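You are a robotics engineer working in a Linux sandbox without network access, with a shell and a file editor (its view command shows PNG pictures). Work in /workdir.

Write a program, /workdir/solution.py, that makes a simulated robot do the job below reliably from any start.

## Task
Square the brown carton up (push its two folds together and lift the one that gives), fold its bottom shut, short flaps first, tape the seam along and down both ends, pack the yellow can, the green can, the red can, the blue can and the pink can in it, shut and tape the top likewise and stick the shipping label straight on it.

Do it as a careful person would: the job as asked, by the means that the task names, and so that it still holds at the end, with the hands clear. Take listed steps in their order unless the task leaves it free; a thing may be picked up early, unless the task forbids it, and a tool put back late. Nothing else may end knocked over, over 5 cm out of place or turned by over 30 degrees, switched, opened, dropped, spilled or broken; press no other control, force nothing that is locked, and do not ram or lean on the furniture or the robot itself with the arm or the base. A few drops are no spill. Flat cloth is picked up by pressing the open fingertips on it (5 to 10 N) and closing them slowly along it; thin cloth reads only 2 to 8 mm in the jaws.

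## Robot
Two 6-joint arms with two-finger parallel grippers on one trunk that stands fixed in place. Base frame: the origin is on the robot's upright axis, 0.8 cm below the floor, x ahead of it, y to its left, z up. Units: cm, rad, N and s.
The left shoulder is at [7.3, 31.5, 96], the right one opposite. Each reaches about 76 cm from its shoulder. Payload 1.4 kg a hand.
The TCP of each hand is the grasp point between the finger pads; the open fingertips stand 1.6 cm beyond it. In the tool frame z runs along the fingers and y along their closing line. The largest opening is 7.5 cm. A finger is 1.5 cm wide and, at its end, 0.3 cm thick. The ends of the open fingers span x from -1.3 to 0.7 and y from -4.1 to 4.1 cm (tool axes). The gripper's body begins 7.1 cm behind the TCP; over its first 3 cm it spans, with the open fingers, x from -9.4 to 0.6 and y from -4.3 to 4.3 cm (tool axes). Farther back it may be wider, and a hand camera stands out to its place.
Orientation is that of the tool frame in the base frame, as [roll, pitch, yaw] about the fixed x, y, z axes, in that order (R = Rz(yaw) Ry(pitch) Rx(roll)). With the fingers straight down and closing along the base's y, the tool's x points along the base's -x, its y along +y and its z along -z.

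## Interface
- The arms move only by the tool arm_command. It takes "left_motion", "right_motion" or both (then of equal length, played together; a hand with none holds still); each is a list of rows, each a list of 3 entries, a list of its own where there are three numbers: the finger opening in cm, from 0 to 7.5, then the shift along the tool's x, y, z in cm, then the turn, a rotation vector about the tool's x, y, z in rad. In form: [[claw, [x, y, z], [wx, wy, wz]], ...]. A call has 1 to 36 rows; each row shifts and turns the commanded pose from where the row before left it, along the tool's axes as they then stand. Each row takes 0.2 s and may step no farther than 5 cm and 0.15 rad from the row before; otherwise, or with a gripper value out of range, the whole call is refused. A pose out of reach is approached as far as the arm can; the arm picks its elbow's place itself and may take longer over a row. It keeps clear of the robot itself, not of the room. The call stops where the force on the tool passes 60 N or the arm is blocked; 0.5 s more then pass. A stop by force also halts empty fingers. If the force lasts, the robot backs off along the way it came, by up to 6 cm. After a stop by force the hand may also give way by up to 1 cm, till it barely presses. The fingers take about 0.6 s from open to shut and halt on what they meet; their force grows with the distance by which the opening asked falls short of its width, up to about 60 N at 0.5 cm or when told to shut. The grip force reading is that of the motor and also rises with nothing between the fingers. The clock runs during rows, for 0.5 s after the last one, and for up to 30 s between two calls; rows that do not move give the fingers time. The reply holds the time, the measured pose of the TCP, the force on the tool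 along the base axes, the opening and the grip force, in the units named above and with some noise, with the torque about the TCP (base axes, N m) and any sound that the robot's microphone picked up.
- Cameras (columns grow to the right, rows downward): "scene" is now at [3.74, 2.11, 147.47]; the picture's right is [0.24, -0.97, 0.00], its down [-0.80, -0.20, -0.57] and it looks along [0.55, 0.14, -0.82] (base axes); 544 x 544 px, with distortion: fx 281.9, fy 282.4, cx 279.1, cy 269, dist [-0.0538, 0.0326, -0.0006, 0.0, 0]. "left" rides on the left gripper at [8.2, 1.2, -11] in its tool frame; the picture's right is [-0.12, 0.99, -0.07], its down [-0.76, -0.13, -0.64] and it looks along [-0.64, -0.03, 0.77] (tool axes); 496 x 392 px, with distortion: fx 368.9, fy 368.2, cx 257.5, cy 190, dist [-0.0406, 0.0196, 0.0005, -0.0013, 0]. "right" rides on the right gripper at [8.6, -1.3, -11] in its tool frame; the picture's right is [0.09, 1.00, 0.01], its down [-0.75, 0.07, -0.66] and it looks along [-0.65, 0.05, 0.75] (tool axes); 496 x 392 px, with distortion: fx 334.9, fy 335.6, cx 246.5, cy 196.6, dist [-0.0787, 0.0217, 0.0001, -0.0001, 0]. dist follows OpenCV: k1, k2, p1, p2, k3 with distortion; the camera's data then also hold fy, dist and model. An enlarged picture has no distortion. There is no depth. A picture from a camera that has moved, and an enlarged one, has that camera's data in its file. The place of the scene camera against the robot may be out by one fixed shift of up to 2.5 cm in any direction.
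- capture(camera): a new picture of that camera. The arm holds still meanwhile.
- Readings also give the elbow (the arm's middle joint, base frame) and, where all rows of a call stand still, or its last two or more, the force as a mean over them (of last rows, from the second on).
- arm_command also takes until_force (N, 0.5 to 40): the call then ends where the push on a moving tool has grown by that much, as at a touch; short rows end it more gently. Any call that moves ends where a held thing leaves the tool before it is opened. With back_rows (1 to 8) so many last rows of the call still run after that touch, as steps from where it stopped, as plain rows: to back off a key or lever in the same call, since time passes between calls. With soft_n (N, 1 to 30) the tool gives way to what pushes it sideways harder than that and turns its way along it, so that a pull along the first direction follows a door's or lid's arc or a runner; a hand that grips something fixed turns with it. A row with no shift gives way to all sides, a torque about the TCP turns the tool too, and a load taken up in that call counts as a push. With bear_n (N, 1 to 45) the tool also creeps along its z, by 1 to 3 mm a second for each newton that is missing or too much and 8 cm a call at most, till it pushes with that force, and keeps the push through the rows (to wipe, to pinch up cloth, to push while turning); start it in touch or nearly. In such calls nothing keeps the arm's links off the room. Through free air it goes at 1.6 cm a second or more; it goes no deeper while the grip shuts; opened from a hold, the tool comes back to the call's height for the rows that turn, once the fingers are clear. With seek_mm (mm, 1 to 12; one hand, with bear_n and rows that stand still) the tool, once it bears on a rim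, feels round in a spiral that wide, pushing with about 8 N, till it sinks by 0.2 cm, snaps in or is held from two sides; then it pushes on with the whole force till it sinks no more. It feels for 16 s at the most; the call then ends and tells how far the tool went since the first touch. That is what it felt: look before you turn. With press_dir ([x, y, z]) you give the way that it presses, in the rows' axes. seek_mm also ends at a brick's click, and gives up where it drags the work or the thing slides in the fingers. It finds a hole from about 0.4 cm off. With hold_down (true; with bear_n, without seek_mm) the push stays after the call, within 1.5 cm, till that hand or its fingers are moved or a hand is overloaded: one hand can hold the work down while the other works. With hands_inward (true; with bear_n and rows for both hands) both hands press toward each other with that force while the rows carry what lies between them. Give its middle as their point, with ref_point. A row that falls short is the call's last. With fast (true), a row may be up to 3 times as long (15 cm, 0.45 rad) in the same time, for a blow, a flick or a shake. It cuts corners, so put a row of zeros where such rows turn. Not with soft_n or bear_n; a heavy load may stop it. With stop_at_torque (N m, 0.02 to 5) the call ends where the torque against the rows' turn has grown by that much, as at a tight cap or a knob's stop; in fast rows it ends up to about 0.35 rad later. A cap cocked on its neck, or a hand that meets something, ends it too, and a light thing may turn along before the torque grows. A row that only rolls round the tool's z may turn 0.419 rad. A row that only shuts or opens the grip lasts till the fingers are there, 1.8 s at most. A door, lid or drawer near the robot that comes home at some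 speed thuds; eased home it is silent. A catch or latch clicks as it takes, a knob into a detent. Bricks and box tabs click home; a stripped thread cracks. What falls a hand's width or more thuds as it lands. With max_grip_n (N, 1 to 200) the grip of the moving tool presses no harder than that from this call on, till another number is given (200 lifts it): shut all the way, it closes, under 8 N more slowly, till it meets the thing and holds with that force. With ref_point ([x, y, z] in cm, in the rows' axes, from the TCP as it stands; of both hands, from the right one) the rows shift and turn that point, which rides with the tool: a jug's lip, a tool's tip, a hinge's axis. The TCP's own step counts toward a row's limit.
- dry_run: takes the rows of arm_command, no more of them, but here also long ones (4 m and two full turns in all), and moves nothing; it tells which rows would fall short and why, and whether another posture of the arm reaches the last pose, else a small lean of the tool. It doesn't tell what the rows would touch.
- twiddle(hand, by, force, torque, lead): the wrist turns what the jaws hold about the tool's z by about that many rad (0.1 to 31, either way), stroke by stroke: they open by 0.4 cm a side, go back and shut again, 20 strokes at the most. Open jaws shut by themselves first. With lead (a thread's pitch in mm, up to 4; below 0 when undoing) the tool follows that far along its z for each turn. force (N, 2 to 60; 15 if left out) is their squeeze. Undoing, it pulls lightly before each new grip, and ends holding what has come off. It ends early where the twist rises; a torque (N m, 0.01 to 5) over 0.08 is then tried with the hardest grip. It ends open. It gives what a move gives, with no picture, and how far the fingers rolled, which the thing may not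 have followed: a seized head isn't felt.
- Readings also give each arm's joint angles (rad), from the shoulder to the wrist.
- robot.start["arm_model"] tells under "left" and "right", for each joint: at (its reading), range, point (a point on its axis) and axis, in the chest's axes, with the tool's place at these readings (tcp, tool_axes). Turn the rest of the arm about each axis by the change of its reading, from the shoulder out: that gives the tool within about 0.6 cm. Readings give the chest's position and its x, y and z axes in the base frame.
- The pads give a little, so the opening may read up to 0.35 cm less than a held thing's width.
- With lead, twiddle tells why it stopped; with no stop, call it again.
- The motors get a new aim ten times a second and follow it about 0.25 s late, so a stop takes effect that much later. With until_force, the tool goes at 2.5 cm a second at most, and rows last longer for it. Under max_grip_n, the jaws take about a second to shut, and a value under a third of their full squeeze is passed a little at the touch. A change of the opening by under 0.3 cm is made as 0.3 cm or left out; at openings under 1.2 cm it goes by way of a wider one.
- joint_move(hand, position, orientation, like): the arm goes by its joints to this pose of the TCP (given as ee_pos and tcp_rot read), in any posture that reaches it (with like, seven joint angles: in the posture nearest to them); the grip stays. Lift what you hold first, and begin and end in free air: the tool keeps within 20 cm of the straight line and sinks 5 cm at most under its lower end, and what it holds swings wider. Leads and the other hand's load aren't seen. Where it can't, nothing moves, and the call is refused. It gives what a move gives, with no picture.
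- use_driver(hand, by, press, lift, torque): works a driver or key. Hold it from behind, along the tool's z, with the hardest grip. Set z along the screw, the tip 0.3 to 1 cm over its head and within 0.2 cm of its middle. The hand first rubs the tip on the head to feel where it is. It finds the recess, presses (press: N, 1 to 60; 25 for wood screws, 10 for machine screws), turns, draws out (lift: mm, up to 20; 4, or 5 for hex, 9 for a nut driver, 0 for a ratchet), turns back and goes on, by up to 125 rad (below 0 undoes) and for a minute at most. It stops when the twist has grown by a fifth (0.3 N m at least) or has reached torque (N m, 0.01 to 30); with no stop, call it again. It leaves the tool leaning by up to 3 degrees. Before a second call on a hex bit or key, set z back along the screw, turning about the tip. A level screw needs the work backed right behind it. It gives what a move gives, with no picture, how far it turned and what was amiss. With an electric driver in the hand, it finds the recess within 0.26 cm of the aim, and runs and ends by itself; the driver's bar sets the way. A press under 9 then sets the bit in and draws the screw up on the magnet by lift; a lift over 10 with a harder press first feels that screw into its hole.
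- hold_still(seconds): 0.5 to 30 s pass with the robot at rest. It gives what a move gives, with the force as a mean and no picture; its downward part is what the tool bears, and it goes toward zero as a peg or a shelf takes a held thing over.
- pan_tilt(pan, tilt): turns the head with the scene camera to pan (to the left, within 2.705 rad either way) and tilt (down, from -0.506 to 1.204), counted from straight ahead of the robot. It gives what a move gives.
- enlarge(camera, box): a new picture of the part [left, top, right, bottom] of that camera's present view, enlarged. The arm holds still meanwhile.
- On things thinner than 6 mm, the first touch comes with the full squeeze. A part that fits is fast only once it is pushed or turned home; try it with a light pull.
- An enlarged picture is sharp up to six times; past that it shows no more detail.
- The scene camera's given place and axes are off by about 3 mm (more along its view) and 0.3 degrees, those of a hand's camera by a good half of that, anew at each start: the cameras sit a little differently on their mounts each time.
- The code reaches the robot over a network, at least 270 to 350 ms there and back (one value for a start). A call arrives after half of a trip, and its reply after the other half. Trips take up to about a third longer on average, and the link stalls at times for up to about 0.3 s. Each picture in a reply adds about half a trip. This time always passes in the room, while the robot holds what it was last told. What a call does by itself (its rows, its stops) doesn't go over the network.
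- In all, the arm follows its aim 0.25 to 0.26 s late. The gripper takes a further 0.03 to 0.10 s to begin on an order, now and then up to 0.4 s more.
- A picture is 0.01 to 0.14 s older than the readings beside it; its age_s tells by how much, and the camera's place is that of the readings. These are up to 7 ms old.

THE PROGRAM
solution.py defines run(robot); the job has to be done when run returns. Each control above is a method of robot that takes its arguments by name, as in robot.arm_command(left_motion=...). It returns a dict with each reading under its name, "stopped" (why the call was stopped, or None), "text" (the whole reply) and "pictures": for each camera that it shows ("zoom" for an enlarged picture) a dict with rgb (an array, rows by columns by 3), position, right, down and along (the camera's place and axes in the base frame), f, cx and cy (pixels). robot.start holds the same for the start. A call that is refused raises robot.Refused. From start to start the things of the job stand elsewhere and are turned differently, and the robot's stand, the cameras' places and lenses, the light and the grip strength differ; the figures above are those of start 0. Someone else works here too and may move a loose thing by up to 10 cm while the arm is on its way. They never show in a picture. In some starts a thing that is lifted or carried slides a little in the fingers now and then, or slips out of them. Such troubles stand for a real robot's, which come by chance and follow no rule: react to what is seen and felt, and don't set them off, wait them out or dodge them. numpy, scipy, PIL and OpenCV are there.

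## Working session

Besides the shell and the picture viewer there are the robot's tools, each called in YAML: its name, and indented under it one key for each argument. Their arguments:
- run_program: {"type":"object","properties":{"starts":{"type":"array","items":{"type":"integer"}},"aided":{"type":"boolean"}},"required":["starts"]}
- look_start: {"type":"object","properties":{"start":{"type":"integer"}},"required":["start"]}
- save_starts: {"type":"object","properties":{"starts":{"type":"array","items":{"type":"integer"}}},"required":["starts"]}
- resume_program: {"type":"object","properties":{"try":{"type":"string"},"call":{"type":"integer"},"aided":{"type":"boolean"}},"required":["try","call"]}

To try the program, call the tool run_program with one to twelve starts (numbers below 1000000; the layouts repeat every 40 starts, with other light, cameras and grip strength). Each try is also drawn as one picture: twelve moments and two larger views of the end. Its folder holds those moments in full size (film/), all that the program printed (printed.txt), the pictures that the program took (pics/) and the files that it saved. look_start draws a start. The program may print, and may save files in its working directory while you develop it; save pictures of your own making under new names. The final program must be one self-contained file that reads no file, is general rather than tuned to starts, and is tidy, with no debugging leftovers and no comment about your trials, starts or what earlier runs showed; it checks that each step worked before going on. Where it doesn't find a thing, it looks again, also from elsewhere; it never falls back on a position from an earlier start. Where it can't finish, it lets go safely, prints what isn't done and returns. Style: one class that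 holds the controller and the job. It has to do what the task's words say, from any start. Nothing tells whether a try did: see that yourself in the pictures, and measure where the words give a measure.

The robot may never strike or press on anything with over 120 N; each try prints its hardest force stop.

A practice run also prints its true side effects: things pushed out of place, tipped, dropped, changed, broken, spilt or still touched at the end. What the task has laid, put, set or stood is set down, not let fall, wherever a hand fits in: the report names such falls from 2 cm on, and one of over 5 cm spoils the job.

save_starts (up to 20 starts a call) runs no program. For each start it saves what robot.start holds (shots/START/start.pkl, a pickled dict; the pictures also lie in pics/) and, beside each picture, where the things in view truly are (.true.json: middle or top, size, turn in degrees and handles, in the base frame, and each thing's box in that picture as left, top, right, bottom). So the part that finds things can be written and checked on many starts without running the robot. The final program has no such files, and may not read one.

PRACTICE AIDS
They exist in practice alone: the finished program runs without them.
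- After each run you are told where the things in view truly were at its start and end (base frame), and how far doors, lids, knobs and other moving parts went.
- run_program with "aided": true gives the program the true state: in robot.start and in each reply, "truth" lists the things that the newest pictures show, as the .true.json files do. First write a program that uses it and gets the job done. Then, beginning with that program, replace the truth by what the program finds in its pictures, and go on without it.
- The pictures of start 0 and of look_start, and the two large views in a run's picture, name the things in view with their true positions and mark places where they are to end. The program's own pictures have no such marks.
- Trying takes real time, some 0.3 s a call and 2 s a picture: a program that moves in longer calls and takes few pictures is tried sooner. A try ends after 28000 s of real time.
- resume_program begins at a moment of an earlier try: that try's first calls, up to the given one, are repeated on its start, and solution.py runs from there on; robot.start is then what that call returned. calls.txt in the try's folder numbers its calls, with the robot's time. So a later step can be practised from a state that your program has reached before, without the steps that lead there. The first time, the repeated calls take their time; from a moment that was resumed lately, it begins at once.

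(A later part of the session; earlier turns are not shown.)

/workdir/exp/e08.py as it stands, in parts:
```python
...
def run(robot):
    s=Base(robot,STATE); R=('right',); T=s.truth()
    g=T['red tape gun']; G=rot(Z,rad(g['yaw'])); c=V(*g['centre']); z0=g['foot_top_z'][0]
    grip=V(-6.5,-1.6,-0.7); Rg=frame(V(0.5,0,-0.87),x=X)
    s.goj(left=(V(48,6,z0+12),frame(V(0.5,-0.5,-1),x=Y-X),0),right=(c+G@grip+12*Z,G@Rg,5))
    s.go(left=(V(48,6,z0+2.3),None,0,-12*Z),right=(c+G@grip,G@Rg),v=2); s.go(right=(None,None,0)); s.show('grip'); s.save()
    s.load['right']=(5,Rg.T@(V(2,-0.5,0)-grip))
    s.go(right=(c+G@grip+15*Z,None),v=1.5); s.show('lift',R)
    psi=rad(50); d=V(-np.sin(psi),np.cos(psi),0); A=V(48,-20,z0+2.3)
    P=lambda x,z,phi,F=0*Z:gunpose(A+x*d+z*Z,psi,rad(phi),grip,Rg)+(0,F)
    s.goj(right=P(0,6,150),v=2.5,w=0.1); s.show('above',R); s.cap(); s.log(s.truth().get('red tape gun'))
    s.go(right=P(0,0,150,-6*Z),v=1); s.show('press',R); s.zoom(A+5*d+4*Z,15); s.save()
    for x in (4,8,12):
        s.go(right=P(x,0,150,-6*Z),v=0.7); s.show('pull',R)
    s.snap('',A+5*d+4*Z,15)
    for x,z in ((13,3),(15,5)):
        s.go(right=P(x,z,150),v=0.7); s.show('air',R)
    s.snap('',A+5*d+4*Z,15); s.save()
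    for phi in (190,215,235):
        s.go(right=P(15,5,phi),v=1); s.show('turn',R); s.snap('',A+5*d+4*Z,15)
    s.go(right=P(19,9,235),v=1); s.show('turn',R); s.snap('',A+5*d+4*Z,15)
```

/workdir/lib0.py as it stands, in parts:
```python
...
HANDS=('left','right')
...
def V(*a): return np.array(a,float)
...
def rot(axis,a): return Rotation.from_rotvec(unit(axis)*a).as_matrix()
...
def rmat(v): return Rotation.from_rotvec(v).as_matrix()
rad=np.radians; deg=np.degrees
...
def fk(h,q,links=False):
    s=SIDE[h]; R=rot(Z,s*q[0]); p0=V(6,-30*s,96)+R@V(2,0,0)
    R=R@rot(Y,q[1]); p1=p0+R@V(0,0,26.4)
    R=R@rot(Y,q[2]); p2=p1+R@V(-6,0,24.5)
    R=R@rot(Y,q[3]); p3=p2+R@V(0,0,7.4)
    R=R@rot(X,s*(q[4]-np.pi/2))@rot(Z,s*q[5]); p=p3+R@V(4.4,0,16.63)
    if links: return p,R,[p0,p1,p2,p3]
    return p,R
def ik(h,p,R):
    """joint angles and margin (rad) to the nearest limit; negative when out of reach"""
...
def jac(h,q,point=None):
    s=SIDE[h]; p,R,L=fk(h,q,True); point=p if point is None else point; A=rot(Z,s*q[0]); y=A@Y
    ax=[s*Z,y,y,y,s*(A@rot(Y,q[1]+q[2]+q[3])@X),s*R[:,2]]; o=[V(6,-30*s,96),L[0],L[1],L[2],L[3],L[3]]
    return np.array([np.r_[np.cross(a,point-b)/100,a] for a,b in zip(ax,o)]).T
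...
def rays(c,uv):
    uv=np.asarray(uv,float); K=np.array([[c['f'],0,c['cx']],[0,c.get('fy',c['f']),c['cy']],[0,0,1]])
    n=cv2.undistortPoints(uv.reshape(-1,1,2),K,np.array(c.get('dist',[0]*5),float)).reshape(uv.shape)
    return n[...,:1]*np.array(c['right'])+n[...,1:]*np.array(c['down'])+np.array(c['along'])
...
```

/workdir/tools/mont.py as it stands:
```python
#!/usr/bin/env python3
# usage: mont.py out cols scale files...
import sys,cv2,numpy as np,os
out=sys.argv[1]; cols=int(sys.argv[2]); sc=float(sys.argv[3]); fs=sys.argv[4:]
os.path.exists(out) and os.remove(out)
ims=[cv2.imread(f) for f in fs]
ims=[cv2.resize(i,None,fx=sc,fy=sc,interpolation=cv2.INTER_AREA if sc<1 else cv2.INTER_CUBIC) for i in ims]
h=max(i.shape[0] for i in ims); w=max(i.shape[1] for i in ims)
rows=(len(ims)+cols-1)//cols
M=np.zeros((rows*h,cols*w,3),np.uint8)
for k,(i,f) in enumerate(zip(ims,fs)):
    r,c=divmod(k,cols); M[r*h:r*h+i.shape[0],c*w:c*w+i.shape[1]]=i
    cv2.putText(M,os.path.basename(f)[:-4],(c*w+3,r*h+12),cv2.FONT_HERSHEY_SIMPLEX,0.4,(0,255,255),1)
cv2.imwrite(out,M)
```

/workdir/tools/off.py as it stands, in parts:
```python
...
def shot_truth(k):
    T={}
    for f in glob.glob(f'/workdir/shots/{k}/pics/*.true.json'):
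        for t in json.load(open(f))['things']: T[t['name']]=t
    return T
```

run_program:
  starts: [18,3,10]
  aided: true

```text
start 18: the program ran to its end; ended at 158 s after 134 calls; force stops 0; side effects: none; picture: runs/063_start18/film.png
truly, at the start (base frame, cm): brown carton middle [42.5, 0.7, 73.6], turned -96.0 degrees; yellow can middle [58.5, 15.8, 77.7], turned 12.0 degrees; brown carton inside top [37.6, 1.2, 81.3], turned -96.0 degrees; green can middle [29.7, 30.5, 77.7], turned 168.0 degrees; red can middle [50.8, 28.5, 77.7], turned -164.0 degrees; blue can middle [43.2, 36.8, 77.7], turned 90.0 degrees; pink can middle [58.2, 24.2, 77.7], turned -165.0 degrees; shipping label middle [49.8, -45.8, 80.9], turned -96.0 degrees; red tape gun middle [33.6, -42.0, 76.3], turned -100.0 degrees; label feeder middle [52.3, -46.0, 77.2], turned -96.0 degrees; brown carton right bottom flap middle [31.7, -16.3, 73.9], turned to -0.0 degrees (shut 90.0, open 0.0); brown carton right wall middle [40.7, -17.2, 73.9], turned to 2.0 degrees (shut 90.0, open 0.0); brown carton back bottom flap middle [31.6, -13.2, 74.5], turned to 0.0 degrees (shut 90.0, open 0.0); brown carton back wall middle [41.0, -14.2, 74.5], turned to 178.0 degrees (shut 90.0, open 0.0); brown carton right top flap middle [49.6, -18.1, 73.9], turned to -0.0 degrees (shut 90.0, open 0.0); brown carton back top flap middle [50.3, -15.2, 74.5], turned to 0.0 degrees (shut 90.0, open 0.0)
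truly, at the end (base frame, cm): brown carton middle [42.5, 0.7, 73.6], turned -96.0 degrees; yellow can middle [58.5, 15.8, 77.7], turned 12.0 degrees; brown carton inside top [37.6, 1.2, 81.3], turned -96.0 degrees; green can middle [29.7, 30.5, 77.7], turned 168.0 degrees; red can middle [50.8, 28.5, 77.7], turned -164.0 degrees; blue can middle [43.2, 36.8, 77.7], turned 90.0 degrees; pink can middle [58.2, 24.2, 77.7], turned -165.0 degrees; shipping label middle [49.8, -45.8, 80.9], turned -96.0 degrees; red tape gun middle [33.6, -42.0, 76.3], turned -100.0 degrees; label feeder middle [52.3, -46.0, 77.2], turned -96.0 degrees
truly, parts that move: brown carton right bottom flap turns from 90 (shut) to 0 (open) degrees: -0 at the start, -0 to -0 on the way, -0 at the end; brown carton right wall turns from 90 (shut) to 0 (open) degrees: 2 at the start, 2 to 2 on the way, 2 at the end; brown carton back bottom flap turns from 90 (shut) to 0 (open) degrees: 0 at the start, 0 to 0 on the way, 0 at the end; brown carton back wall turns from 90 (shut) to 0 (open) degrees: 178 at the start, 178 to 178 on the way, 178 at the end; brown carton right top flap turns from 90 (shut) to 0 (open) degrees: -0 at the start, -0 to -0 on the way, -0 at the end; brown carton back top flap turns from 90 (shut) to 0 (open) degrees: 0 at the start, 0 to 0 on the way, 0 at the end; brown carton left bottom flap turns from 90 (shut) to 0 (open) degrees: 0 at the start, 0 to 0 on the way, 0 at the end; brown carton left wall turns from 90 (shut) to 0 (open) degrees: 2 at the start, 2 to 2 on the way, 2 at the end

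start 3: the program ran to its end; ended at 155 s after 134 calls; force stops 0; side effects: none; picture: runs/063_start3/film.png
truly, at the start (base frame, cm): brown carton middle [39.9, 15.5, 74.3], turned -94.0 degrees; yellow can middle [30.1, 47.1, 78.6], turned 27.0 degrees; brown carton inside top [34.9, 15.8, 82.0], turned -94.0 degrees; green can middle [57.2, 35.0, 78.6], turned -155.0 degrees; red can middle [44.7, 58.0, 78.6], turned 126.0 degrees; blue can middle [54.5, 47.5, 78.6], turned -72.0 degrees; pink can middle [40.9, 37.7, 78.6], turned -18.0 degrees; shipping label middle [64.4, -17.0, 81.6], turned -91.0 degrees; red tape gun middle [46.1, -28.9, 77.0], turned -121.0 degrees; brown carton right wall middle [38.7, -2.5, 74.6], turned to 2.0 degrees (shut 90.0, open 0.0); brown carton right top flap middle [47.7, -3.1, 74.6], turned to -0.0 degrees (shut 90.0, open 0.0); label feeder middle [67.0, -17.0, 77.9], turned -91.0 degrees; brown carton back wall middle [38.9, 0.5, 75.2], turned to 178.0 degrees (shut 90.0, open 0.0); brown carton back top flap middle [48.3, -0.1, 75.2], turned to 0.0 degrees (shut 90.0, open 0.0); brown carton back bottom flap middle [29.6, 1.1, 75.2], turned to 0.0 degrees (shut 90.0, open 0.0)
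truly, at the end (base frame, cm): yellow can middle [30.1, 47.1, 78.6], turned 27.0 degrees; brown carton inside top [34.9, 15.8, 82.0], turned -94.0 degrees; green can middle [57.2, 35.0, 78.6], turned -155.0 degrees; red can middle [44.7, 58.0, 78.6], turned 126.0 degrees; blue can middle [54.5, 47.5, 78.6], turned -72.0 degrees; pink can middle [40.9, 37.7, 78.6], turned -18.0 degrees; shipping label middle [64.4, -17.0, 81.6], turned -91.0 degrees; red tape gun middle [46.1, -28.9, 77.0], turned -121.0 degrees; brown carton left bottom flap middle [31.1, 19.1, 74.9], turned to 0.0 degrees (shut 90.0, open 0.0)
truly, parts that move: brown carton right wall turns from 90 (shut) to 0 (open) degrees: 2 at the start, 2 to 2 on the way, 2 at the end; brown carton right top flap turns from 90 (shut) to 0 (open) degrees: -0 at the start, -0 to -0 on the way, -0 at the end; brown carton back wall turns from 90 (shut) to 0 (open) degrees: 178 at the start, 178 to 178 on the way, 178 at the end; brown carton back top flap turns from 90 (shut) to 0 (open) degrees: 0 at the start, 0 to 0 on the way, 0 at the end; brown carton back bottom flap turns from 90 (shut) to 0 (open) degrees: 0 at the start, 0 to 0 on the way, 0 at the end; brown carton left bottom flap turns from 90 (shut) to 0 (open) degrees: 0 at the start, 0 to 0 on the way, 0 at the end; brown carton left wall turns from 90 (shut) to 0 (open) degrees: 2 at the start, 2 to 2 on the way, 2 at the end; brown carton front bottom flap turns from 90 (shut) to 0 (open) degrees: 0 at the start, 0 to 0 on the way, 0 at the end

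start 10: the program ran to its end; ended at 166 s after 134 calls; force stops 0; side effects: none; picture: runs/063_start10/film.png
truly, at the start (base frame, cm): brown carton middle [35.3, 6.3, 74.7], turned -106.0 degrees; yellow can middle [48.3, 29.4, 78.7], turned -94.0 degrees; brown carton inside top [30.5, 7.7, 82.4], turned -106.0 degrees; green can middle [35.8, 22.8, 78.7], turned -119.0 degrees; red can middle [61.5, 20.9, 78.7], turned 72.0 degrees; blue can middle [52.0, 38.3, 78.7], turned 172.0 degrees; pink can middle [39.4, 46.6, 78.7], turned 101.0 degrees; brown carton back bottom flap middle [22.0, -5.5, 75.6], turned to 0.0 degrees (shut 90.0, open 0.0); brown carton back wall middle [31.0, -8.1, 75.6], turned to 178.0 degrees (shut 90.0, open 0.0); brown carton front bottom flap middle [26.3, 8.9, 74.7], turned to 0.0 degrees (shut 90.0, open 0.0); brown carton left bottom flap middle [27.5, 11.7, 75.4], turned to 0.0 degrees (shut 90.0, open 0.0); brown carton left wall middle [36.1, 9.1, 75.4], turned to 2.0 degrees (shut 90.0, open 0.0); brown carton back top flap middle [40.0, -10.8, 75.6], turned to 0.0 degrees (shut 90.0, open 0.0); brown carton front top flap middle [44.3, 3.6, 74.7], turned to 0.0 degrees (shut 90.0, open 0.0); brown carton left top flap middle [44.7, 6.6, 75.4], turned to 0.0 degrees (shut 90.0, open 0.0); red tape gun middle [28.9, -35.2, 77.4], turned -87.0 degrees
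truly, at the end (base frame, cm): brown carton middle [35.3, 6.3, 74.7], turned -106.0 degrees; yellow can middle [48.3, 29.4, 78.7], turned -94.0 degrees; brown carton inside top [30.5, 7.7, 82.4], turned -106.0 degrees; green can middle [35.8, 22.8, 78.7], turned -119.0 degrees; red can middle [61.5, 20.9, 78.7], turned 72.0 degrees; blue can middle [52.0, 38.3, 78.7], turned 172.0 degrees; pink can middle [39.4, 46.6, 78.7], turned 101.0 degrees; shipping label middle [45.6, -38.4, 82.0], turned -56.0 degrees; red tape gun middle [28.9, -35.2, 77.4], turned -87.0 degrees; label feeder middle [47.8, -37.0, 78.3], turned -56.0 degrees
truly, parts that move: brown carton back bottom flap turns from 90 (shut) to 0 (open) degrees: 0 at the start, 0 to 0 on the way, 0 at the end; brown carton back wall turns from 90 (shut) to 0 (open) degrees: 178 at the start, 178 to 178 on the way, 178 at the end; brown carton front bottom flap turns from 90 (shut) to 0 (open) degrees: 0 at the start, 0 to 0 on the way, 0 at the end; brown carton left bottom flap turns from 90 (shut) to 0 (open) degrees: 0 at the start, 0 to 0 on the way, 0 at the end; brown carton left wall turns from 90 (shut) to 0 (open) degrees: 2 at the start, 2 to 2 on the way, 2 at the end; brown carton back top flap turns from 90 (shut) to 0 (open) degrees: 0 at the start, 0 to 0 on the way, 0 at the end; brown carton front top flap turns from 90 (shut) to 0 (open) degrees: 0 at the start, 0 to 0 on the way, 0 at the end; brown carton left top flap turns from 90 (shut) to 0 (open) degrees: 0 at the start, 0 to 0 on the way, 0 at the end
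```

```bash
cd /workdir; tools/mont.py /tmp/m.jpg 6 0.45 $(ls runs/063_start3/p*s.jpg) $(ls runs/063_start3/p*z.jpg | sed -n '2p;5p;7p;9p;20p') $(ls runs/063_start3/p*l.jpg | head -6) $(ls runs/063_start10/p*s.jpg) $(ls runs/063_start10/p*z.jpg | sed -n '2p;5p;7p;9p;20p') $(ls runs/063_start10/p*r.jpg | head -6)
```

```text
(no output)
```

View /tmp/m.jpg

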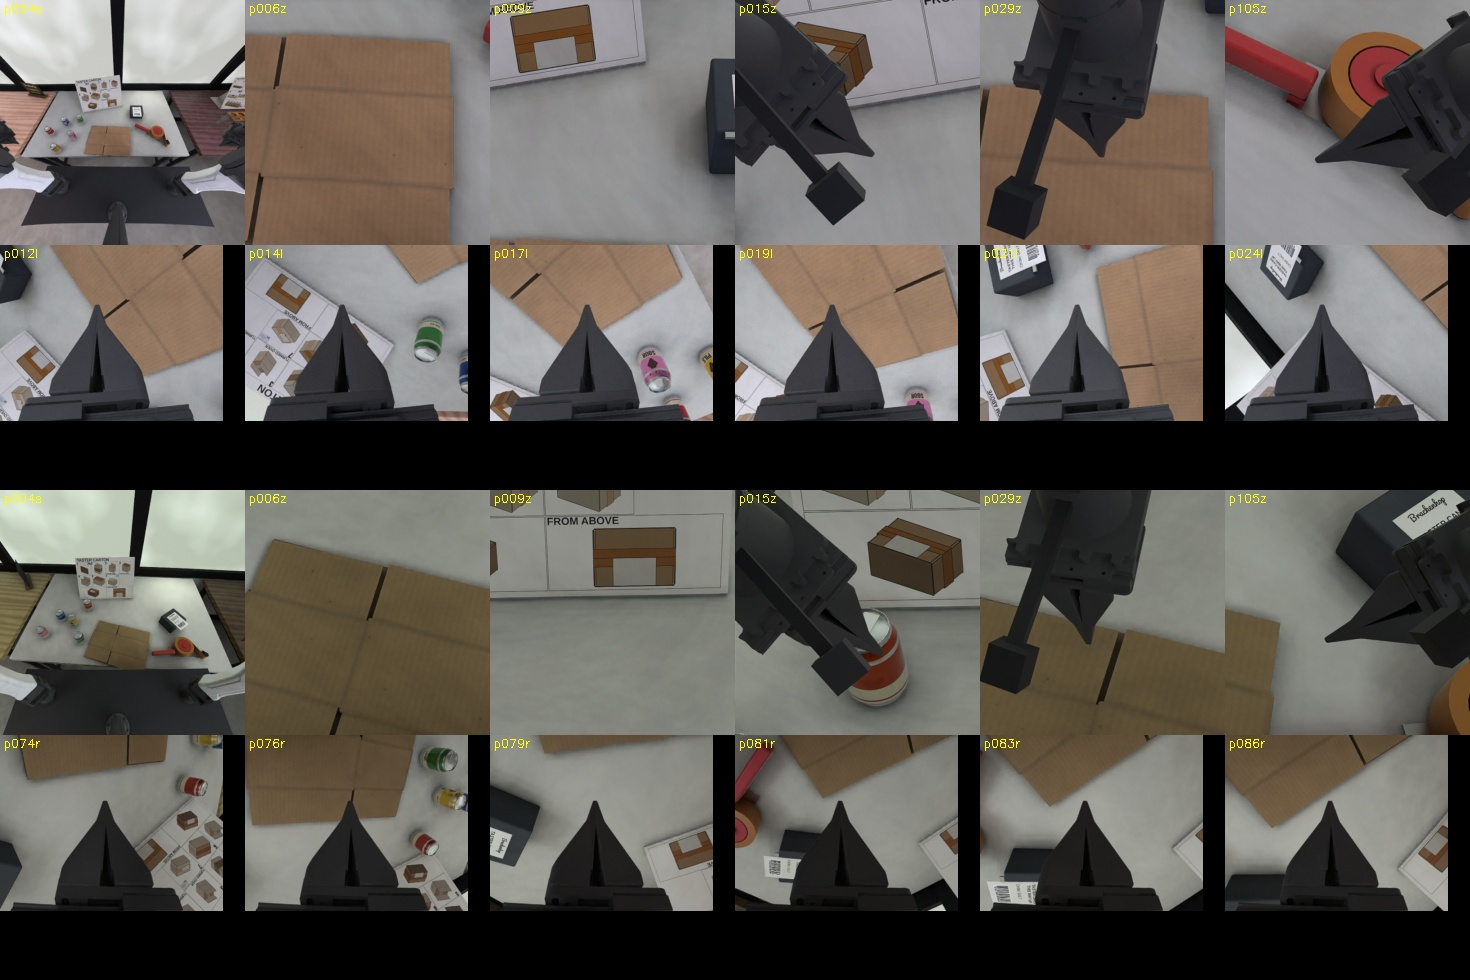

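```bash
cd /workdir; cat > tools/cal_data.py <<'E'
import sys; sys.path[:0]=['tools','.']
from off import *
def load(f):
    c,poses=pickle.load(open(f[:-4]+'.pkl','rb')); c['rgb']=cv2.imread(f)[...,::-1].copy(); c['poses']=poses; c['kind']=f[-5]; c['n']=int(f[-8:-5])
    for k in ('position','right','down','along'): c[k]=np.array(c[k])
    return c
if __name__=='__main__':
  for st in (18,3,10):
    C=[load(f) for f in sorted(glob.glob(f'runs/063_start{st}/p*.jpg'))]; C=[c for c in C if c['kind'] in 'lr' or (c['kind']=='z' and c['n']<11)]
    sift=cv2.SIFT_create(1500,contrastThreshold=0.02); masks={}
    for k in 'lr': masks[k]=cv2.erode((np.max([c['rgb'].mean(2) for c in C if c['kind']==k],0)>85).astype(np.uint8),np.ones((11,11)))
    for c in C:
        kp,c['des']=sift.detectAndCompute(cv2.cvtColor(c['rgb'],cv2.COLOR_RGB2GRAY),masks.get(c['kind'])); c['uv']=np.array([k.pt for k in kp])
        if len(kp): d=rays(c,c['uv']); c['ray']=d/np.linalg.norm(d,axis=1)[:,None]
    M=[]; bf=cv2.BFMatcher()
    for i,a in enumerate(C):
        for j,b in enumerate(C[:i]):
            if a['kind']=='z' or len(a['uv'])<20 or len(b['uv'])<20: continue
            m=np.array([(u.queryIdx,u.trainIdx) for u,v in bf.knnMatch(a['des'],b['des'],2) if u.distance<0.72*v.distance])
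            if len(m)<12: continue
            Hm,ok=cv2.findHomography(a['uv'][m[:,0]],b['uv'][m[:,1]],cv2.RANSAC,3)
            if ok.sum()>=12: M+=[(i,u,j,v) for u,v in m[ok[:,0]>0]]
    print(st,len(C),len(M),np.bincount([m[0] for m in M]+[m[2] for m in M]))
    pickle.dump((C,M),open(f'/tmp/cal{st}.pkl','wb'))
E
python3 tools/cal_data.py
```

```text
18 58 18464 [   0  111   25  231  225   12 1619 1311  204  427 1365 1194   99  570  469  400  972  482  710   29  701  675  138  594  103  198  825 1295  699  665   68 1324  889
  144  946  691  329  589 1029 1725 1265 1057 1595  640 1744  349  825  466 1680 1374   56   32 1627   12   48   26   26   24]
3 58 16376 [ 134    0  243  106   50  177  911 1435   24  140  816  172  305 1079  406 1570  950  891  384  307 1631 1794 1407 1764   75  101 1263  538  146 1359    0  474  976
   92    0  274  279   39 1468  362  181  183 1457  277  678  160   52 1009 1189  866   68  615 1079   20   81  695]
10 58 12639 [  80   57  130    0  575   82 1028 1452   66  258  824  222  136  250  335  490  782  251   60   24  811 1003  353  864   54   47  588  560  166  900   65  691 1027
  166  180   26   53   43 1624  897  168  637 1668   12  864   52   70  662 1343 1072    0  100 1197    0    0  213]
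```

```bash
cd /workdir; cat > tools/cal_ba.py <<'E'
import sys; sys.path[:0]=['tools','.']
from off import *
import scipy.sparse as sp, scipy.sparse.linalg as spl
from scipy.sparse.csgraph import connected_components
from scipy.ndimage import map_coordinates
def skew(v):
    S=np.zeros(v.shape+(3,)); S[...,0,1]=-v[...,2];S[...,0,2]=v[...,1];S[...,1,2]=-v[...,0]; return S-np.swapaxes(S,-1,-2)
for st in (18,3,10):
    C,M=pickle.load(open(f'/tmp/cal{st}.pkl','rb')); M=np.array(M); T=shot_truth(st); t=T['brown carton']; ex=rot(Z,rad(t['yaw']))@X; ey=np.cross(Z,ex); z0=t['foot_top_z'][0]; c0=V(*t['centre'][:2],z0)
    a=M[:,0]*2000+M[:,1]; b=M[:,2]*2000+M[:,3]; ids,inv=np.unique(np.r_[a,b],return_inverse=True); n=len(a)
    _,lab=connected_components(sp.coo_matrix((np.ones(n),(inv[:n],inv[n:])),shape=(len(ids),)*2),directed=False)
    tracks=[ids[lab==l] for l in range(lab.max()+1)]; tracks=[k for k in tracks if len(set(k//2000))==len(k)]
    I=np.concatenate(tracks)//2000; K=np.concatenate([[i]*len(k) for i,k in enumerate(tracks)]); D0=np.array([C[i//2000]['ray'][i%2000] for i in np.concatenate(tracks)])
    cam=np.array([0 if c['kind']=='z' else i for i,c in enumerate(C)]); I=cam[I]; N=len(C); P0=np.array([c['position'] for c in C]); x=np.zeros((N,6))
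    A=np.eye(3)-D0[:,:,None]*D0[:,None]; AA=np.zeros((len(tracks),3,3)); bb=np.zeros((len(tracks),3)); np.add.at(AA,K,A+0.003*np.eye(3)); np.add.at(bb,K,(A@P0[I][...,None])[...,0]+0.003*(P0[I]+45*D0)); Xp=np.linalg.solve(AA,bb[...,None])[...,0]
    # carton edge pixels
    E=[]
    for i,c in enumerate(C):
        f=cv2.GaussianBlur(c['rgb'],(0,0),0.8).astype(float); br=((f[...,0]-f[...,2])/(f[...,0]+f[...,2]+5)>0.12).astype(np.uint8); g=f.mean(2)
        edge=(br>cv2.erode(br,np.ones((3,3))))&(cv2.erode(g,np.ones((9,9)))>45)&(cv2.dilate(f[...,2],np.ones((9,9)))>0.8*np.percentile(f[...,2],85))
        uv=np.argwhere(edge)[::6,::-1].astype(float)
        if len(uv): d=rays(c,uv); E+=[(cam[i],*v) for v in d/np.linalg.norm(d,axis=1)[:,None]]
    E=np.array(E); EI=E[:,0].astype(int)
    sides=[(-ex,10.7,.6),(ex,25.6,1.2),(ey,13.25,1),(-ey,13.25,1)]
    for it in range(25):
        Rm=rmat(x[:,3:]); D=np.einsum('nij,nj->ni',Rm[I],D0); u=Xp[K]-P0[I]-x[I,:3]; L=np.linalg.norm(u,axis=1)[:,None]; u/=L; r=(u-D)*350
        w=1/np.sqrt(1+(r**2).sum(1)/max(1,30-3*it)**2)[:,None]; Jp=(np.eye(3)-u[:,:,None]*u[:,None])/L[...,None]*350*w[...,None]; Jr=skew(D)*350*w[...,None]
        rows=np.arange(3*len(I)).reshape(-1,3,1)+np.zeros((1,1,9),int); cols=np.concatenate([6*I[:,None]+np.arange(6),6*N+3*K[:,None]+np.arange(3)],1)[:,None]+0*rows
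        J=sp.coo_matrix((np.concatenate([-Jp,Jr,Jp],2).ravel(),(rows.ravel(),cols.ravel())),shape=(3*len(I),6*N+3*len(Xp))); R=[(r*w).ravel()]; Js=[J]
        D=np.einsum('nij,nj->ni',Rm[EI],E[:,1:]); O=P0[EI]+x[EI,:3]; er=[]
        for nrm,off,th in sides:
            h=z0+np.where(D@nrm>0,th,0.2); l=(h-O[:,2])/D[:,2]; Q=O+l[:,None]*D; e=(Q-c0)@nrm-off; q=Q-c0-7.5*ex
            k=np.flatnonzero((np.abs(e)<max(0.5,3-0.2*it))&(np.abs(q@ex)<19)&(np.abs(q@ey)<14)|(np.abs(e)<max(0.5,3-0.2*it))&(np.abs(q@np.cross(Z,nrm))<11))
            g=nrm-(D[k]@nrm/D[k,2])[:,None]*Z; ww=3/np.sqrt(1+(e[k]/max(0.15,2-0.15*it))**2); er+=list(e[k])
            Js.append(sp.coo_matrix(((np.c_[g,np.cross(l[k,None]*D[k],g)]*ww[:,None]).ravel(),(np.repeat(np.arange(len(k)),6),(6*EI[k,None]+np.arange(6)).ravel())),shape=(len(k),J.shape[1]))); R.append(e[k]*ww)
        pw=np.tile([.7,.7,.7,15,15,15],N); Js.append(sp.diags(pw,shape=(6*N,J.shape[1]))); R.append(pw*x.ravel())
        J=sp.vstack(Js).tocsr(); H=(J.T@J+sp.eye(J.shape[1])*0.01).tocsc(); lu=spl.splu(H); d=-lu.solve(J.T@np.concatenate(R)); x+=d[:6*N].reshape(N,6); Xp+=np.clip(d[6*N:].reshape(-1,3),-5,5)
    sd=np.sqrt(np.diag(lu.solve(np.eye(H.shape[0],6*N))[:6*N])).reshape(N,6)
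    print(st,'med px',np.median(np.linalg.norm(r,axis=1)).round(2),'edge',np.median(np.abs(er)).round(2),'scene',x[0,:3],deg(x[0,3:]),sd[0,:3])
    out=[]
    for i,c in enumerate(C):
        if c['kind']=='z': continue
        h=HANDS[c['kind']=='r']; p,R=c['poses'][h]; Q=rmat(x[i,3:]); pt=P0[i]+x[i,:3]+Q@(p-P0[i]); q=ik(h,p,R)[0]; out.append((h,q,pt,Q@R,sd[i]))
        if st==3 and sd[i,:3].max()<0.2: print(h[0],q.round(1),'dp',(pt-p).round(1),'tool',(R.T@(pt-p)).round(1),'rot tool',deg(R.T@x[i,3:]).round(1))
    pickle.dump((out,x[0]),open(f'/tmp/ba{st}.pkl','wb'))
E
time python3 tools/cal_ba.py
```

```text
18 med px 0.21 edge 0.09 scene [-1.69 -0.61  1.03] [ 0.49 -0.96 -1.41] [0.48 0.71 0.41]
3 med px 0.2 edge 0.08 scene [0.04 0.7  1.18] [-0.15 -0.19 -1.46] [0.46 0.58 0.53]
l [0.3 0.6 1.4 0.7 0.9 1.8] dp [-0.4 -1.2 -0.1] tool [1.  0.2 0.8] rot tool [-0.2 -1.7  2. ]
l [0.7 0.6 1.2 1.2 1.5 0.5] dp [-0.3 -0.2 -0. ] tool [ 0.2 -0.3  0. ] rot tool [-1.6 -1.4  1.7]
l [0.4 0.7 0.9 1.3 1.2 0.6] dp [-0.4 -0.6 -0.3] tool [ 0.5 -0.4  0.5] rot tool [-1.8 -1.3  2.2]
l [0.5 0.  2.1 0.6 1.6 1. ] dp [-0.  -0.3  0.2] tool [ 0.1 -0.3 -0.1] rot tool [-0.5 -2.1  1.8]
r [0.5 0.7 1.  1.1 1.7 1.4] dp [-0.1 -1.3 -0.5] tool [-0.9 -1.   0.4] rot tool [-2.6 -1.6 -4.3]
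r [ 0.7  0.4  1.3  1.1  1.7 -0.1] dp [0.2 0.5 0.7] tool [-0.7  0.1 -0.5] rot tool [ 2.4 -1.1 -3.6]
r [ 0.4  0.   1.7  1.   1.4 -0.3] dp [0.1 0.  0.5] tool [-0.3 -0.  -0.5] rot tool [ 2.8 -1.1 -4.2]
r [0.7 0.5 1.5 0.8 1.3 0. ] dp [ 0.4  0.3 -0.3] tool [-0.5 -0.1  0.4] rot tool [ 2.6 -2.5 -4.3]
r [ 0.4  0.5  1.3  1.   1.3 -1.6] dp [ -2.3  11.7 -22.2] tool [-4.9  4.1 24.4] rot tool [  7.  -31.    6.6]
10 med px 0.19 edge 0.08 scene [-1.52  0.29  1.54] [ 0.48 -1.1  -0.63] [0.55 0.83 0.68]
real	1m17.305s
user	1m19.705s
sys	0m1.171s
```

```bash
cd /workdir; cat > /tmp/c.py <<'E'
import sys; sys.path[:0]=['tools','.']
from off import *
for st in (18,3,10):
    out,x0=pickle.load(open(f'/tmp/ba{st}.pkl','rb')); print(st)
    for h,q,pt,Rt,sd in sorted(out,key=lambda o:(o[0],o[1][5])):
        p,R=fk(h,q)
        if sd[:3].max()<0.3 and np.linalg.norm(pt-p)<3: print(h[0],'pitch %.1f'%q[1:4].sum(),q[4:].round(1),'dq',deg(ik(h,pt,Rt)[0]-q).round(1),'dp',(pt-p).round(1))
E
python3 /tmp/c.py
```

```text
18
l pitch 2.7 [ 1.5 -0.8] dq [-0.   1.1 -2.8  3.9  2.7 -6.8] dp [0.7 0.9 0.7]
l pitch 3.0 [ 1.4 -0.8] dq [ 1.6  3.1 -6.9  5.5  3.9 -4.6] dp [ 0.5 -0.   0.9]
l pitch 2.8 [ 1.8 -0.7] dq [ 1.9  0.9 -2.3  2.8  3.7 -5. ] dp [0.4 0.  1.1]
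l pitch 2.8 [ 1.3 -0.7] dq [ 2.2  2.  -5.   4.7  4.2 -4.6] dp [ 0.3 -0.2  0.7]
l pitch 2.9 [ 1.4 -0.5] dq [ 0.3  1.4 -3.4  4.4  3.3 -6.2] dp [0.7 1.  0.6]
l pitch 2.8 [ 1.7 -0.5] dq [ 1.6  1.3 -3.   3.2  3.7 -4.7] dp [0.3 0.1 0.9]
l pitch 2.8 [ 1.3 -0.5] dq [ 1.8  1.7 -4.1  3.5  3.6 -5. ] dp [ 0.3 -0.2  0.3]
l pitch 2.8 [ 1.7 -0.3] dq [-0.1  0.4 -2.1  2.2  0.4 -7.2] dp [0.4 0.6 0.8]
l pitch 2.9 [1.7 0. ] dq [ 1.7  1.  -2.   2.7  3.8 -4.9] dp [0.1 0.5 0.6]
l pitch 2.8 [1.5 0. ] dq [ 1.5  1.6 -3.   3.2  3.9 -5. ] dp [0.2 0.4 0.1]
l pitch 2.8 [1.5 0.1] dq [ 1.6  0.1  0.2  0.4  3.5 -5.4] dp [-0.2  0.2 -0.3]
l pitch 2.9 [1.3 0.1] dq [ 2.3  1.1 -2.   2.4  4.3 -4.3] dp [-0.1  0.3 -0.1]
l pitch 2.9 [1.9 0.3] dq [ 1.2  0.5 -1.2  2.2  3.8 -5.5] dp [0.1 0.8 0.7]
l pitch 2.8 [1.3 0.3] dq [ 2.1  0.7 -2.   2.5  3.9 -4.8] dp [-0.3  0.  -0.1]
l pitch 3.0 [1.5 0.5] dq [ 1.9  3.3 -6.1  5.3  4.2 -4.1] dp [-0.   0.1  0.2]
l pitch 3.0 [1.3 0.6] dq [ 2.6  2.4 -5.4  5.2  4.7 -3.2] dp [-0.4  0.   0.3]
l pitch 2.7 [1.3 1. ] dq [ 2.4  0.4 -2.   2.6  4.2 -4.2] dp [-0.6 -0.5 -0.1]
l pitch 2.7 [1.6 1. ] dq [ 2.3  0.7 -1.4  2.4  4.4 -4.5] dp [-0.4  0.5 -0.2]
l pitch 2.9 [0.9 1. ] dq [ 2.2 -0.1 -1.9  2.9  4.1 -4.1] dp [-0.6 -0.3 -0.2]
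l pitch 2.7 [1. 1.] dq [ 2.4  1.5 -3.9  3.8  4.1 -4.6] dp [-0.6 -0.9 -0.5]
l pitch 2.7 [0.9 1.8] dq [ 2.1  1.8 -4.5  4.7  3.8 -5.3] dp [-0.6 -1.  -0.5]
r pitch 2.8 [ 1.4 -0.3] dq [-0.7 -1.6  2.2  0.3  0.9  2.8] dp [-0.9 -0.8 -0.4]
r pitch 2.8 [ 1.8 -0.1] dq [-0.4 -1.3  1.9  0.4  1.2  2.8] dp [-0.5 -1.  -0.1]
r pitch 3.1 [ 1.5 -0. ] dq [-0.6 -1.   1.6 -0.1  0.7  2.7] dp [-0.6 -0.6 -0.2]
r pitch 2.8 [1.3 0. ] dq [-1.4 -3.   6.2 -4.   0.7  3. ] dp [-0.3 -1.4 -0.7]
r pitch 3.0 [1.7 0. ] dq [-0.3 -1.7  3.4 -0.9  1.7  3.4] dp [-0.2 -1.  -0.3]
r pitch 2.9 [1.2 0.2] dq [-1.5 -0.2  0.5  1.3 -0.2  1.8] dp [-0.5 -0.9  0. ]
r pitch 3.2 [0.9 0.3] dq [-1.3  0.1  0.8  0.3  0.2  1.6] dp [-0.2 -0.8 -0.2]
r pitch 3.1 [1.8 0.5] dq [-0.2 -0.8  1.6 -0.1  1.7  3.5] dp [-0.1 -0.7 -0.1]
r pitch 3.1 [1.6 0.9] dq [-0.5 -1.2  1.4  0.6  0.7  3. ] dp [-0.4 -0.6  0.2]
r pitch 2.7 [1.2 1. ] dq [-0.8 -0.8  1.7 -0.1  1.   3. ] dp [ 0.  -0.9 -0.2]
r pitch 3.1 [1.4 1.3] dq [-1.1 -0.  -1.3  3.   0.4  2.1] dp [-0.1 -0.8  0.6]
r pitch 2.8 [1.1 1.4] dq [-0.2 -1.1  1.4  0.4  1.2  3.5] dp [-0.3 -0.4 -0.3]
r pitch 2.8 [1.7 1.4] dq [-0.9 -1.3  1.9  0.2  0.8  2.3] dp [ 0.  -1.2  0. ]
r pitch 2.5 [1.4 1.5] dq [-0.9 -0.7  0.8  1.   1.   2.6] dp [ 0.1 -1.  -0.2]
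r pitch 2.4 [1.  1.6] dq [-1.2  0.3  2.9 -3.2  0.5  3. ] dp [-0.1 -0.8 -1.1]
r pitch 2.9 [1.5 1.7] dq [-0.6 -1.3  2.   0.1  1.2  2.5] dp [-0.2 -1.  -0.3]
3
l pitch 2.8 [ 1.7 -0.5] dq [ 1.   0.2 -0.8 -0.   2.2 -0.6] dp [ 0.4 -0.2  0.5]
l pitch 2.8 [ 1.3 -0.5] dq [ 1.2  0.4 -1.1  0.4  2.1 -1. ] dp [ 0.2 -0.4  0.1]
l pitch 2.8 [ 1.7 -0.3] dq [ 1.2 -0.2  0.1 -0.7  2.1 -0.7] dp [ 0.2 -0.4  0.3]
l pitch 3.0 [ 1.4 -0. ] dq [ 1.3  0.1 -1.4  0.8  2.2 -0.7] dp [0.3 0.  0.5]
l pitch 2.9 [1.7 0. ] dq [ 0.7 -0.5 -0.3  0.   1.7 -1.2] dp [0.2 0.1 0.5]
l pitch 2.8 [1.5 0. ] dq [ 0.7 -0.5 -0.4  0.7  1.7 -1.4] dp [-0.1  0.2  0.4]
l pitch 2.8 [1.5 0.1] dq [ 1.4 -0.1 -0.1 -0.3  2.1 -0.7] dp [-0.1 -0.4  0. ]
l pitch 2.9 [1.3 0.1] dq [ 1.4 -0.2 -0.3  0.1  2.4 -0.7] dp [-0.1 -0.1  0.1]
l pitch 3.0 [1.9 0.3] dq [ 1.2 -0.7  0.7 -0.7  2.  -0.8] dp [-0.1 -0.1  0.3]
l pitch 3.0 [1.5 0.5] dq [ 1.4 -0.5  0.5 -0.5  2.3 -0.3] dp [-0.3 -0.2 -0. ]
l pitch 3.0 [1.2 0.6] dq [ 1.8 -0.5  0.7 -0.8  2.6 -0.3] dp [-0.4 -0.6 -0.2]
l pitch 3.0 [1.3 0.6] dq [ 1.4 -0.2 -0.1 -0.1  2.4 -0.4] dp [-0.1 -0.1 -0.1]
l pitch 2.7 [1.6 1. ] dq [ 1.9 -0.2 -0.4 -0.   2.8 -0.2] dp [-0.  -0.3  0.2]
l pitch 2.9 [1.4 1.5] dq [ 1.6 -0.5 -0.2 -0.   2.3 -0.4] dp [-0.2 -0.4  0.1]
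l pitch 2.7 [0.9 1.8] dq [ 2.   0.1 -0.9  0.3  2.4 -0.3] dp [-0.4 -1.2 -0.1]
r pitch 2.7 [ 1.8 -1. ] dq [ 0.8  1.  -3.6  1.7  2.1 -3.5] dp [0.4 0.5 1.2]
r pitch 2.8 [ 1.4 -0.3] dq [ 1.7 -2.   1.1 -1.5  2.8 -2.3] dp [0.1 0.  0.5]
r pitch 2.8 [ 1.7 -0.1] dq [ 1.7  0.  -0.9 -0.2  2.9 -2.3] dp [0.2 0.5 0.7]
r pitch 2.9 [1.3 0. ] dq [ 1.4 -1.3  2.3 -3.8  3.1 -2.3] dp [ 0.4  0.3 -0.3]
r pitch 3.0 [1.7 0.1] dq [ 1.4  0.6 -1.5 -0.2  2.5 -2.2] dp [0.4 0.6 0.4]
r pitch 2.9 [1.2 0.2] dq [-0.3 -3.2  4.6 -3.3  1.5 -4. ] dp [-0.4 -0.9 -0.1]
r pitch 3.1 [1.8 0.5] dq [ 1.4 -0.9  1.  -1.7  2.2 -2.1] dp [0.1 0.4 0.2]
r pitch 2.7 [1.2 1. ] dq [ 0.2 -2.2  3.2 -2.9  2.3 -3.3] dp [-0.1 -0.6 -0. ]
r pitch 3.1 [1.4 1.3] dq [ 1.5 -1.7  1.3 -0.9  2.5 -2.1] dp [-0.5  0.1  0.2]
r pitch 2.8 [1.1 1.4] dq [ 2.  -3.4  2.5 -1.9  3.1 -1.7] dp [-0.8  0.2  0.1]
r pitch 2.8 [1.7 1.4] dq [-0.9 -4.7  9.6 -7.9  0.7 -5.6] dp [-0.1 -1.3 -0.5]
r pitch 2.3 [1.  1.6] dq [ 1.8 -5.3  2.5  0.3  3.9 -2.1] dp [-1.1  0.1  0.5]
10
l pitch 2.8 [ 1.3 -0.7] dq [-0.1  1.6 -3.1  4.7  0.6 -1.1] dp [-0.5  0.5  0.1]
l pitch 2.8 [ 1.7 -0.5] dq [-0.8  1.6 -2.8  4.3  0.2 -1.6] dp [-0.2  0.8  0.1]
l pitch 2.8 [ 1.3 -0.5] dq [-0.1  2.1 -4.6  5.8  0.5 -1. ] dp [-0.5  0.4  0.3]
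l pitch 2.9 [1.7 0. ] dq [-1.3  0.7 -1.2  3.6  0.3 -2.3] dp [-0.3  1.4  0.1]
l pitch 2.8 [1.5 0. ] dq [-1.1  1.4 -2.3  4.7  0.3 -2.1] dp [-0.3  1.4 -0. ]
l pitch 2.9 [1.3 0.1] dq [-0.8  1.1 -1.7  4.3  0.7 -2.1] dp [-0.4  1.2  0. ]
l pitch 3.0 [1.9 0.3] dq [-1.   0.8 -1.   3.3  0.7 -2.1] dp [-0.1  1.5  0.1]
l pitch 3.0 [1.5 0.5] dq [-0.9  0.9 -1.5  4.3  0.8 -1.8] dp [-0.3  1.6  0. ]
l pitch 2.7 [1.6 1. ] dq [-0.6  1.1 -1.1  3.3  0.8 -1.8] dp [-0.4  1.  -0.5]
l pitch 2.9 [0.9 1. ] dq [-0.6  1.5 -2.9  4.8  0.3 -1.6] dp [-0.1  0.5  0.1]
l pitch 2.9 [1.4 1.5] dq [-0.6  1.6 -2.5  4.5  0.9 -1.6] dp [-0.2  0.9 -0.2]
r pitch 2.7 [ 1.8 -1. ] dq [ 0.4 -2.5  5.  -3.1  1.7 -1.4] dp [-0.2 -0.4  0.1]
r pitch 2.8 [ 1.4 -0.3] dq [ 0.8 -1.7  1.7 -0.4  1.9 -1.1] dp [-0.4 -0.4 -0. ]
r pitch 2.8 [ 1.8 -0.1] dq [ 0.9 -1.1  1.4 -0.1  2.2 -1.2] dp [-0.3 -0.4  0.2]
r pitch 2.8 [1.3 0. ] dq [ 0.4 -1.   1.7 -1.1  2.3 -1.3] dp [ 0.1 -0.6 -0.3]
r pitch 3.0 [1.7 0.1] dq [ 0.9 -1.2  2.6 -1.3  2.5 -0.5] dp [-0.1 -0.4 -0.2]
r pitch 3.2 [0.9 0.3] dq [-0.5 -0.6  1.6 -1.4  0.4 -2.8] dp [-0.2 -0.5 -0.5]
r pitch 3.1 [1.8 0.5] dq [ 0.4 -1.5  3.2 -2.2  2.  -1.1] dp [-0.  -0.6 -0.3]
r pitch 2.7 [1.2 1. ] dq [ 0.1 -1.5  2.2 -1.2  1.5 -1.5] dp [-0.3 -0.5 -0.1]
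r pitch 2.8 [1.1 1.4] dq [ 0.7 -1.8  1.5 -0.1  1.4 -1.1] dp [-0.7 -0.2 -0.1]
```

```bash
cd /workdir; cat > tools/cal_ba2.py <<'E'
import sys; sys.path[:0]=['tools','.']
from off import *
import scipy.sparse as sp
from scipy.sparse.csgraph import connected_components
def skew(v):
    S=np.zeros(v.shape+(3,)); S[...,0,1]=-v[...,2];S[...,0,2]=v[...,1];S[...,1,2]=-v[...,0]; return S-np.swapaxes(S,-1,-2)
for st in (18,3,10):
    C,M=pickle.load(open(f'/tmp/cal{st}.pkl','rb')); M=np.array(M)
    a=M[:,0]*2000+M[:,1]; b=M[:,2]*2000+M[:,3]; ids,inv=np.unique(np.r_[a,b],return_inverse=True); n=len(a)
    _,lab=connected_components(sp.coo_matrix((np.ones(n),(inv[:n],inv[n:])),shape=(len(ids),)*2),directed=False)
    tracks=[ids[lab==l] for l in range(lab.max()+1)]; tracks=[k for k in tracks if len(set(k//2000))==len(k)]
    I=np.concatenate(tracks)//2000; K=np.concatenate([[i]*len(k) for i,k in enumerate(tracks)]); D0=np.array([C[i//2000]['ray'][i%2000] for i in np.concatenate(tracks)])
    cam=np.array([0 if c['kind']=='z' else i for i,c in enumerate(C)]); I=cam[I]; N=len(C); P0=np.array([c['position'] for c in C])
    A=np.eye(3)-D0[:,:,None]*D0[:,None]; AA=np.zeros((len(tracks),3,3)); bb=np.zeros((len(tracks),3)); np.add.at(AA,K,A+0.003*np.eye(3)); np.add.at(bb,K,(A@P0[I][...,None])[...,0]+0.003*(P0[I]+45*D0)); Xp=np.linalg.solve(AA,bb[...,None])[...,0]
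    th=np.zeros(18+6*N)
    for c in C:
        if c['kind']!='z': c['h']=h=HANDS[c['kind']=='r']; c['q']=ik(h,*c['poses'][h])[0]
    for it in range(40):
        G=np.zeros((6*N,len(th))); Rm=np.tile(np.eye(3),(N,1,1)); P=P0.copy(); G[:6,12:18]=np.eye(6); P[0]+=th[12:15]; Rm[0]=rmat(th[15:18])
        for i,c in enumerate(C):
            if c['kind']=='z': continue
            h=c['h']; o=6*(h=='right'); p,R=c['poses'][h]; q=c['q']+th[o:o+6]+th[18+6*i:24+6*i]; p1,R1=fk(h,q); Rm[i]=R1@R.T; P[i]=p1+Rm[i]@(P0[i]-p)
            J=jac(h,q,P[i]); J[:3]*=100; G[6*i:6*i+6,o:o+6]=G[6*i:6*i+6,18+6*i:24+6*i]=J
        D=np.einsum('nij,nj->ni',Rm[I],D0); u=Xp[K]-P[I]; L=np.linalg.norm(u,axis=1)[:,None]; u/=L; r=(u-D)*350
        w=3/np.sqrt(1+(r**2).sum(1)/max(0.5,30*0.7**it)**2)[:,None]; Jp=(np.eye(3)-u[:,:,None]*u[:,None])/L[...,None]*350*w[...,None]; Jr=skew(D)*350*w[...,None]
        rows=np.arange(3*len(I)).reshape(-1,3,1)
        Jc=sp.coo_matrix((np.concatenate([-Jp,Jr],2).ravel(),((rows+np.zeros(6,int)).ravel(),((6*I[:,None]+np.arange(6))[:,None]+0*rows).ravel())),shape=(3*len(I),6*N)).tocsr()
        Jx=sp.coo_matrix((Jp.ravel(),((rows+np.zeros(3,int)).ravel(),((3*K[:,None]+np.arange(3))[:,None]+0*rows).ravel()))).tocsr()
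        Vv=np.zeros((len(Xp),3,3)); np.add.at(Vv,K,np.swapaxes(Jp,1,2)@Jp); Vi=sp.bsr_matrix((np.linalg.inv(Vv+0.05*np.eye(3)),np.arange(len(Xp)),np.arange(len(Xp)+1)))
        Wm=Jc.T@Jx; rr=(r*w).ravel(); S=(Jc.T@Jc-Wm@Vi@Wm.T).toarray(); g=Jc.T@rr-Wm@(Vi@(Jx.T@rr))
        pw=np.r_[[1/rad(3)]*12,[1/1.5]*3,[1/rad(0.3)]*3,[1/rad(0.3)]*(6*N)]**2; H=G.T@S@G+np.diag(pw)
        d=-np.linalg.solve(H,G.T@g+pw*th); th+=d; Xp+=np.clip(-(Vi@(Jx.T@rr+Wm.T@(G@d))).reshape(-1,3),-5,5)
    sd=np.sqrt(np.diag(np.linalg.inv(H))); e=deg(th[18:]).reshape(-1,6); cnt=np.bincount(I,minlength=N)
    print(st,'px',np.median(np.linalg.norm(r,axis=1)).round(2),'L',deg(th[:6]),'R',deg(th[6:12]),'scene',th[12:15],deg(th[15:18]),'sd',deg(sd[:6]),sd[12:15],'resid',np.median(np.abs(e[cnt>60]),0))
    if st==18:
        for i,c in enumerate(C):
            if c['kind']!='z' and cnt[i]>100: print(c['kind'],c['q'].round(1),''.join('+-'[int(v<0)] for v in c['q']-C[i-1].get('q',0)),e[i].round(1))
    pickle.dump((th,[{k:c[k] for k in ('h','q') if k in c} for c in C],cnt),open(f'/tmp/bb{st}.pkl','wb'))
E
time OMP_NUM_THREADS=1 python3 tools/cal_ba2.py
```

```text
18 px 0.17 L [ 0.72 -0.47  1.4   0.99  2.8  -4.83] R [ 0.53  0.86 -0.31  1.67  1.14  2.84] scene [-0.75 -0.21  1.01] [ 0.05  0.17 -0.26] sd [0.12 0.21 0.34 0.3  0.13 0.13] [0.28 0.41 0.29] resid [0.12 0.1  0.09 0.08 0.12 0.08]
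l [0.1 0.3 1.9 0.7 0.9 1. ] ++++++ [-0.1 -0.  -0.1 -0.   0.1  0.1]
l [0.2 0.4 1.5 0.8 1.3 1. ] ++-++- [ 0.1 -0.1  0.2  0.   0.1  0.3]
l [0.3 0.6 1.4 0.7 0.9 1.8] -+---+ [ 0.3  0.2 -0.   0.   0.1 -0. ]
l [0.3 0.7 1.1 0.9 1.  1. ] -+-++- [ 0.3 -0.   0.2  0.   0.1  0.2]
l [0.6 0.4 1.5 1.  1.5 0. ] +-+-+- [-0.4  0.3 -0.  -0.1 -0.1 -0.3]
l [0.6 0.2 1.7 1.  1.3 0.1] --++-+ [ 0.1  0.1  0.1 -0.1  0.2 -0.1]
l [0.3 0.4 1.5 0.9 1.3 0.3] -+---+ [ 0.1  0.   0.2 -0.1  0.1 -0.1]
l [0.6 0.1 1.8 1.  1.7 0. ] ++--++ [-0.3 -0.1 -0.1  0.1 -0.2 -0.2]
l [0.8 0.4 1.5 1.  1.9 0.3] ++--++ [-0.1 -0.   0.2 -0.1  0.   0.1]
l [ 0.4 -0.   2.   0.8  1.8 -0.7] -+++++ [-0.   0.1 -0.3 -0.  -0.3 -0.2]
l [ 0.3  0.3  1.5  0.9  1.3 -0.7] -+-+-+ [ 0.2  0.1 -0.1 -0.2  0.2  0.2]
l [ 0.4  0.5  1.2  1.2  1.4 -0.8] ++-++- [-0.3  0.3 -0.1 -0.2 -0.1 -0. ]
l [0.5 0.  2.1 0.6 1.6 1. ] ++---+ [-0.   0.2 -0.1  0.1  0.1 -0. ]
r [-0.   0.6  1.5  1.2  0.9  0.3] -+-+-- [ 0.   0.2 -0.3 -0.4 -0.2  0. ]
r [0.3 0.6 1.3 1.2 1.6 0.9] -+--++ [ 0.2 -0.3 -0.   0.1 -0.1 -0. ]
r [0.3 0.7 1.3 0.7 1.2 1. ] ++--+- [-0.2  0.1 -0.  -0.2  0.  -0.1]
r [0.5 0.8 1.  1.1 1.7 1.4] ++-+++ [-0.1 -0.  -0.1 -0.   0.1 -0.2]
r [0.4 0.3 1.6 1.  1.5 1.7] --+--+ [ 0.2 -0.2  0.1  0.1  0.2 -0.1]
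r [ 0.2 -0.   2.2  0.6  1.1  1.4] --+--- [ 0.2 -0.1  0.1  0.   0.1  0.1]
r [0.5 0.2 1.9 0.4 1.4 1.5] ++--++ [-0.1 -0.1  0.   0.2  0.1 -0.1]
r [ 0.1 -0.2  2.5 -0.   1.   1.6] +-+-++ [-0.1  0.1 -0.1 -0.   0.1  0.1]
r [ 0.7  0.4  1.3  1.1  1.8 -0.1] --+-+- [ 0.1  0.1 -0.1  0.1 -0.1 -0.1]
r [ 0.4  0.   1.7  1.   1.4 -0.3] --+--- [ 0.2 -0.   0.   0.1 -0.   0. ]
r [-0.   0.6  1.   1.3  1.2  0.2] -+-+-+ [ 0.1  0.  -0.1  0.  -0.2  0.1]
3 px 0.17 L [ 1.12  1.11 -0.31 -1.08  2.43  0.43] R [ 0.35  0.75  0.8  -2.61  1.72 -4.63] scene [ 1.23 -0.71  0.48] [ 0.15  0.24 -0.03] sd [0.12 0.2  0.33 0.29 0.13 0.12] [0.23 0.36 0.28] resid [0.12 0.12 0.07 0.1  0.11 0.06]
10 px 0.17 L [-1.    1.05 -0.73  4.29 -0.31 -0.48] R [ 0.99  0.17  0.59  0.51  1.2  -1.89] scene [-0.53  0.15  1.04] [0.02 0.05 0.77] sd [0.13 0.22 0.36 0.31 0.13 0.14] [0.25 0.29 0.37] resid [0.11 0.08 0.07 0.06 0.07 0.09]
real	0m4.195s
user	0m4.077s
sys	0m0.108s
```

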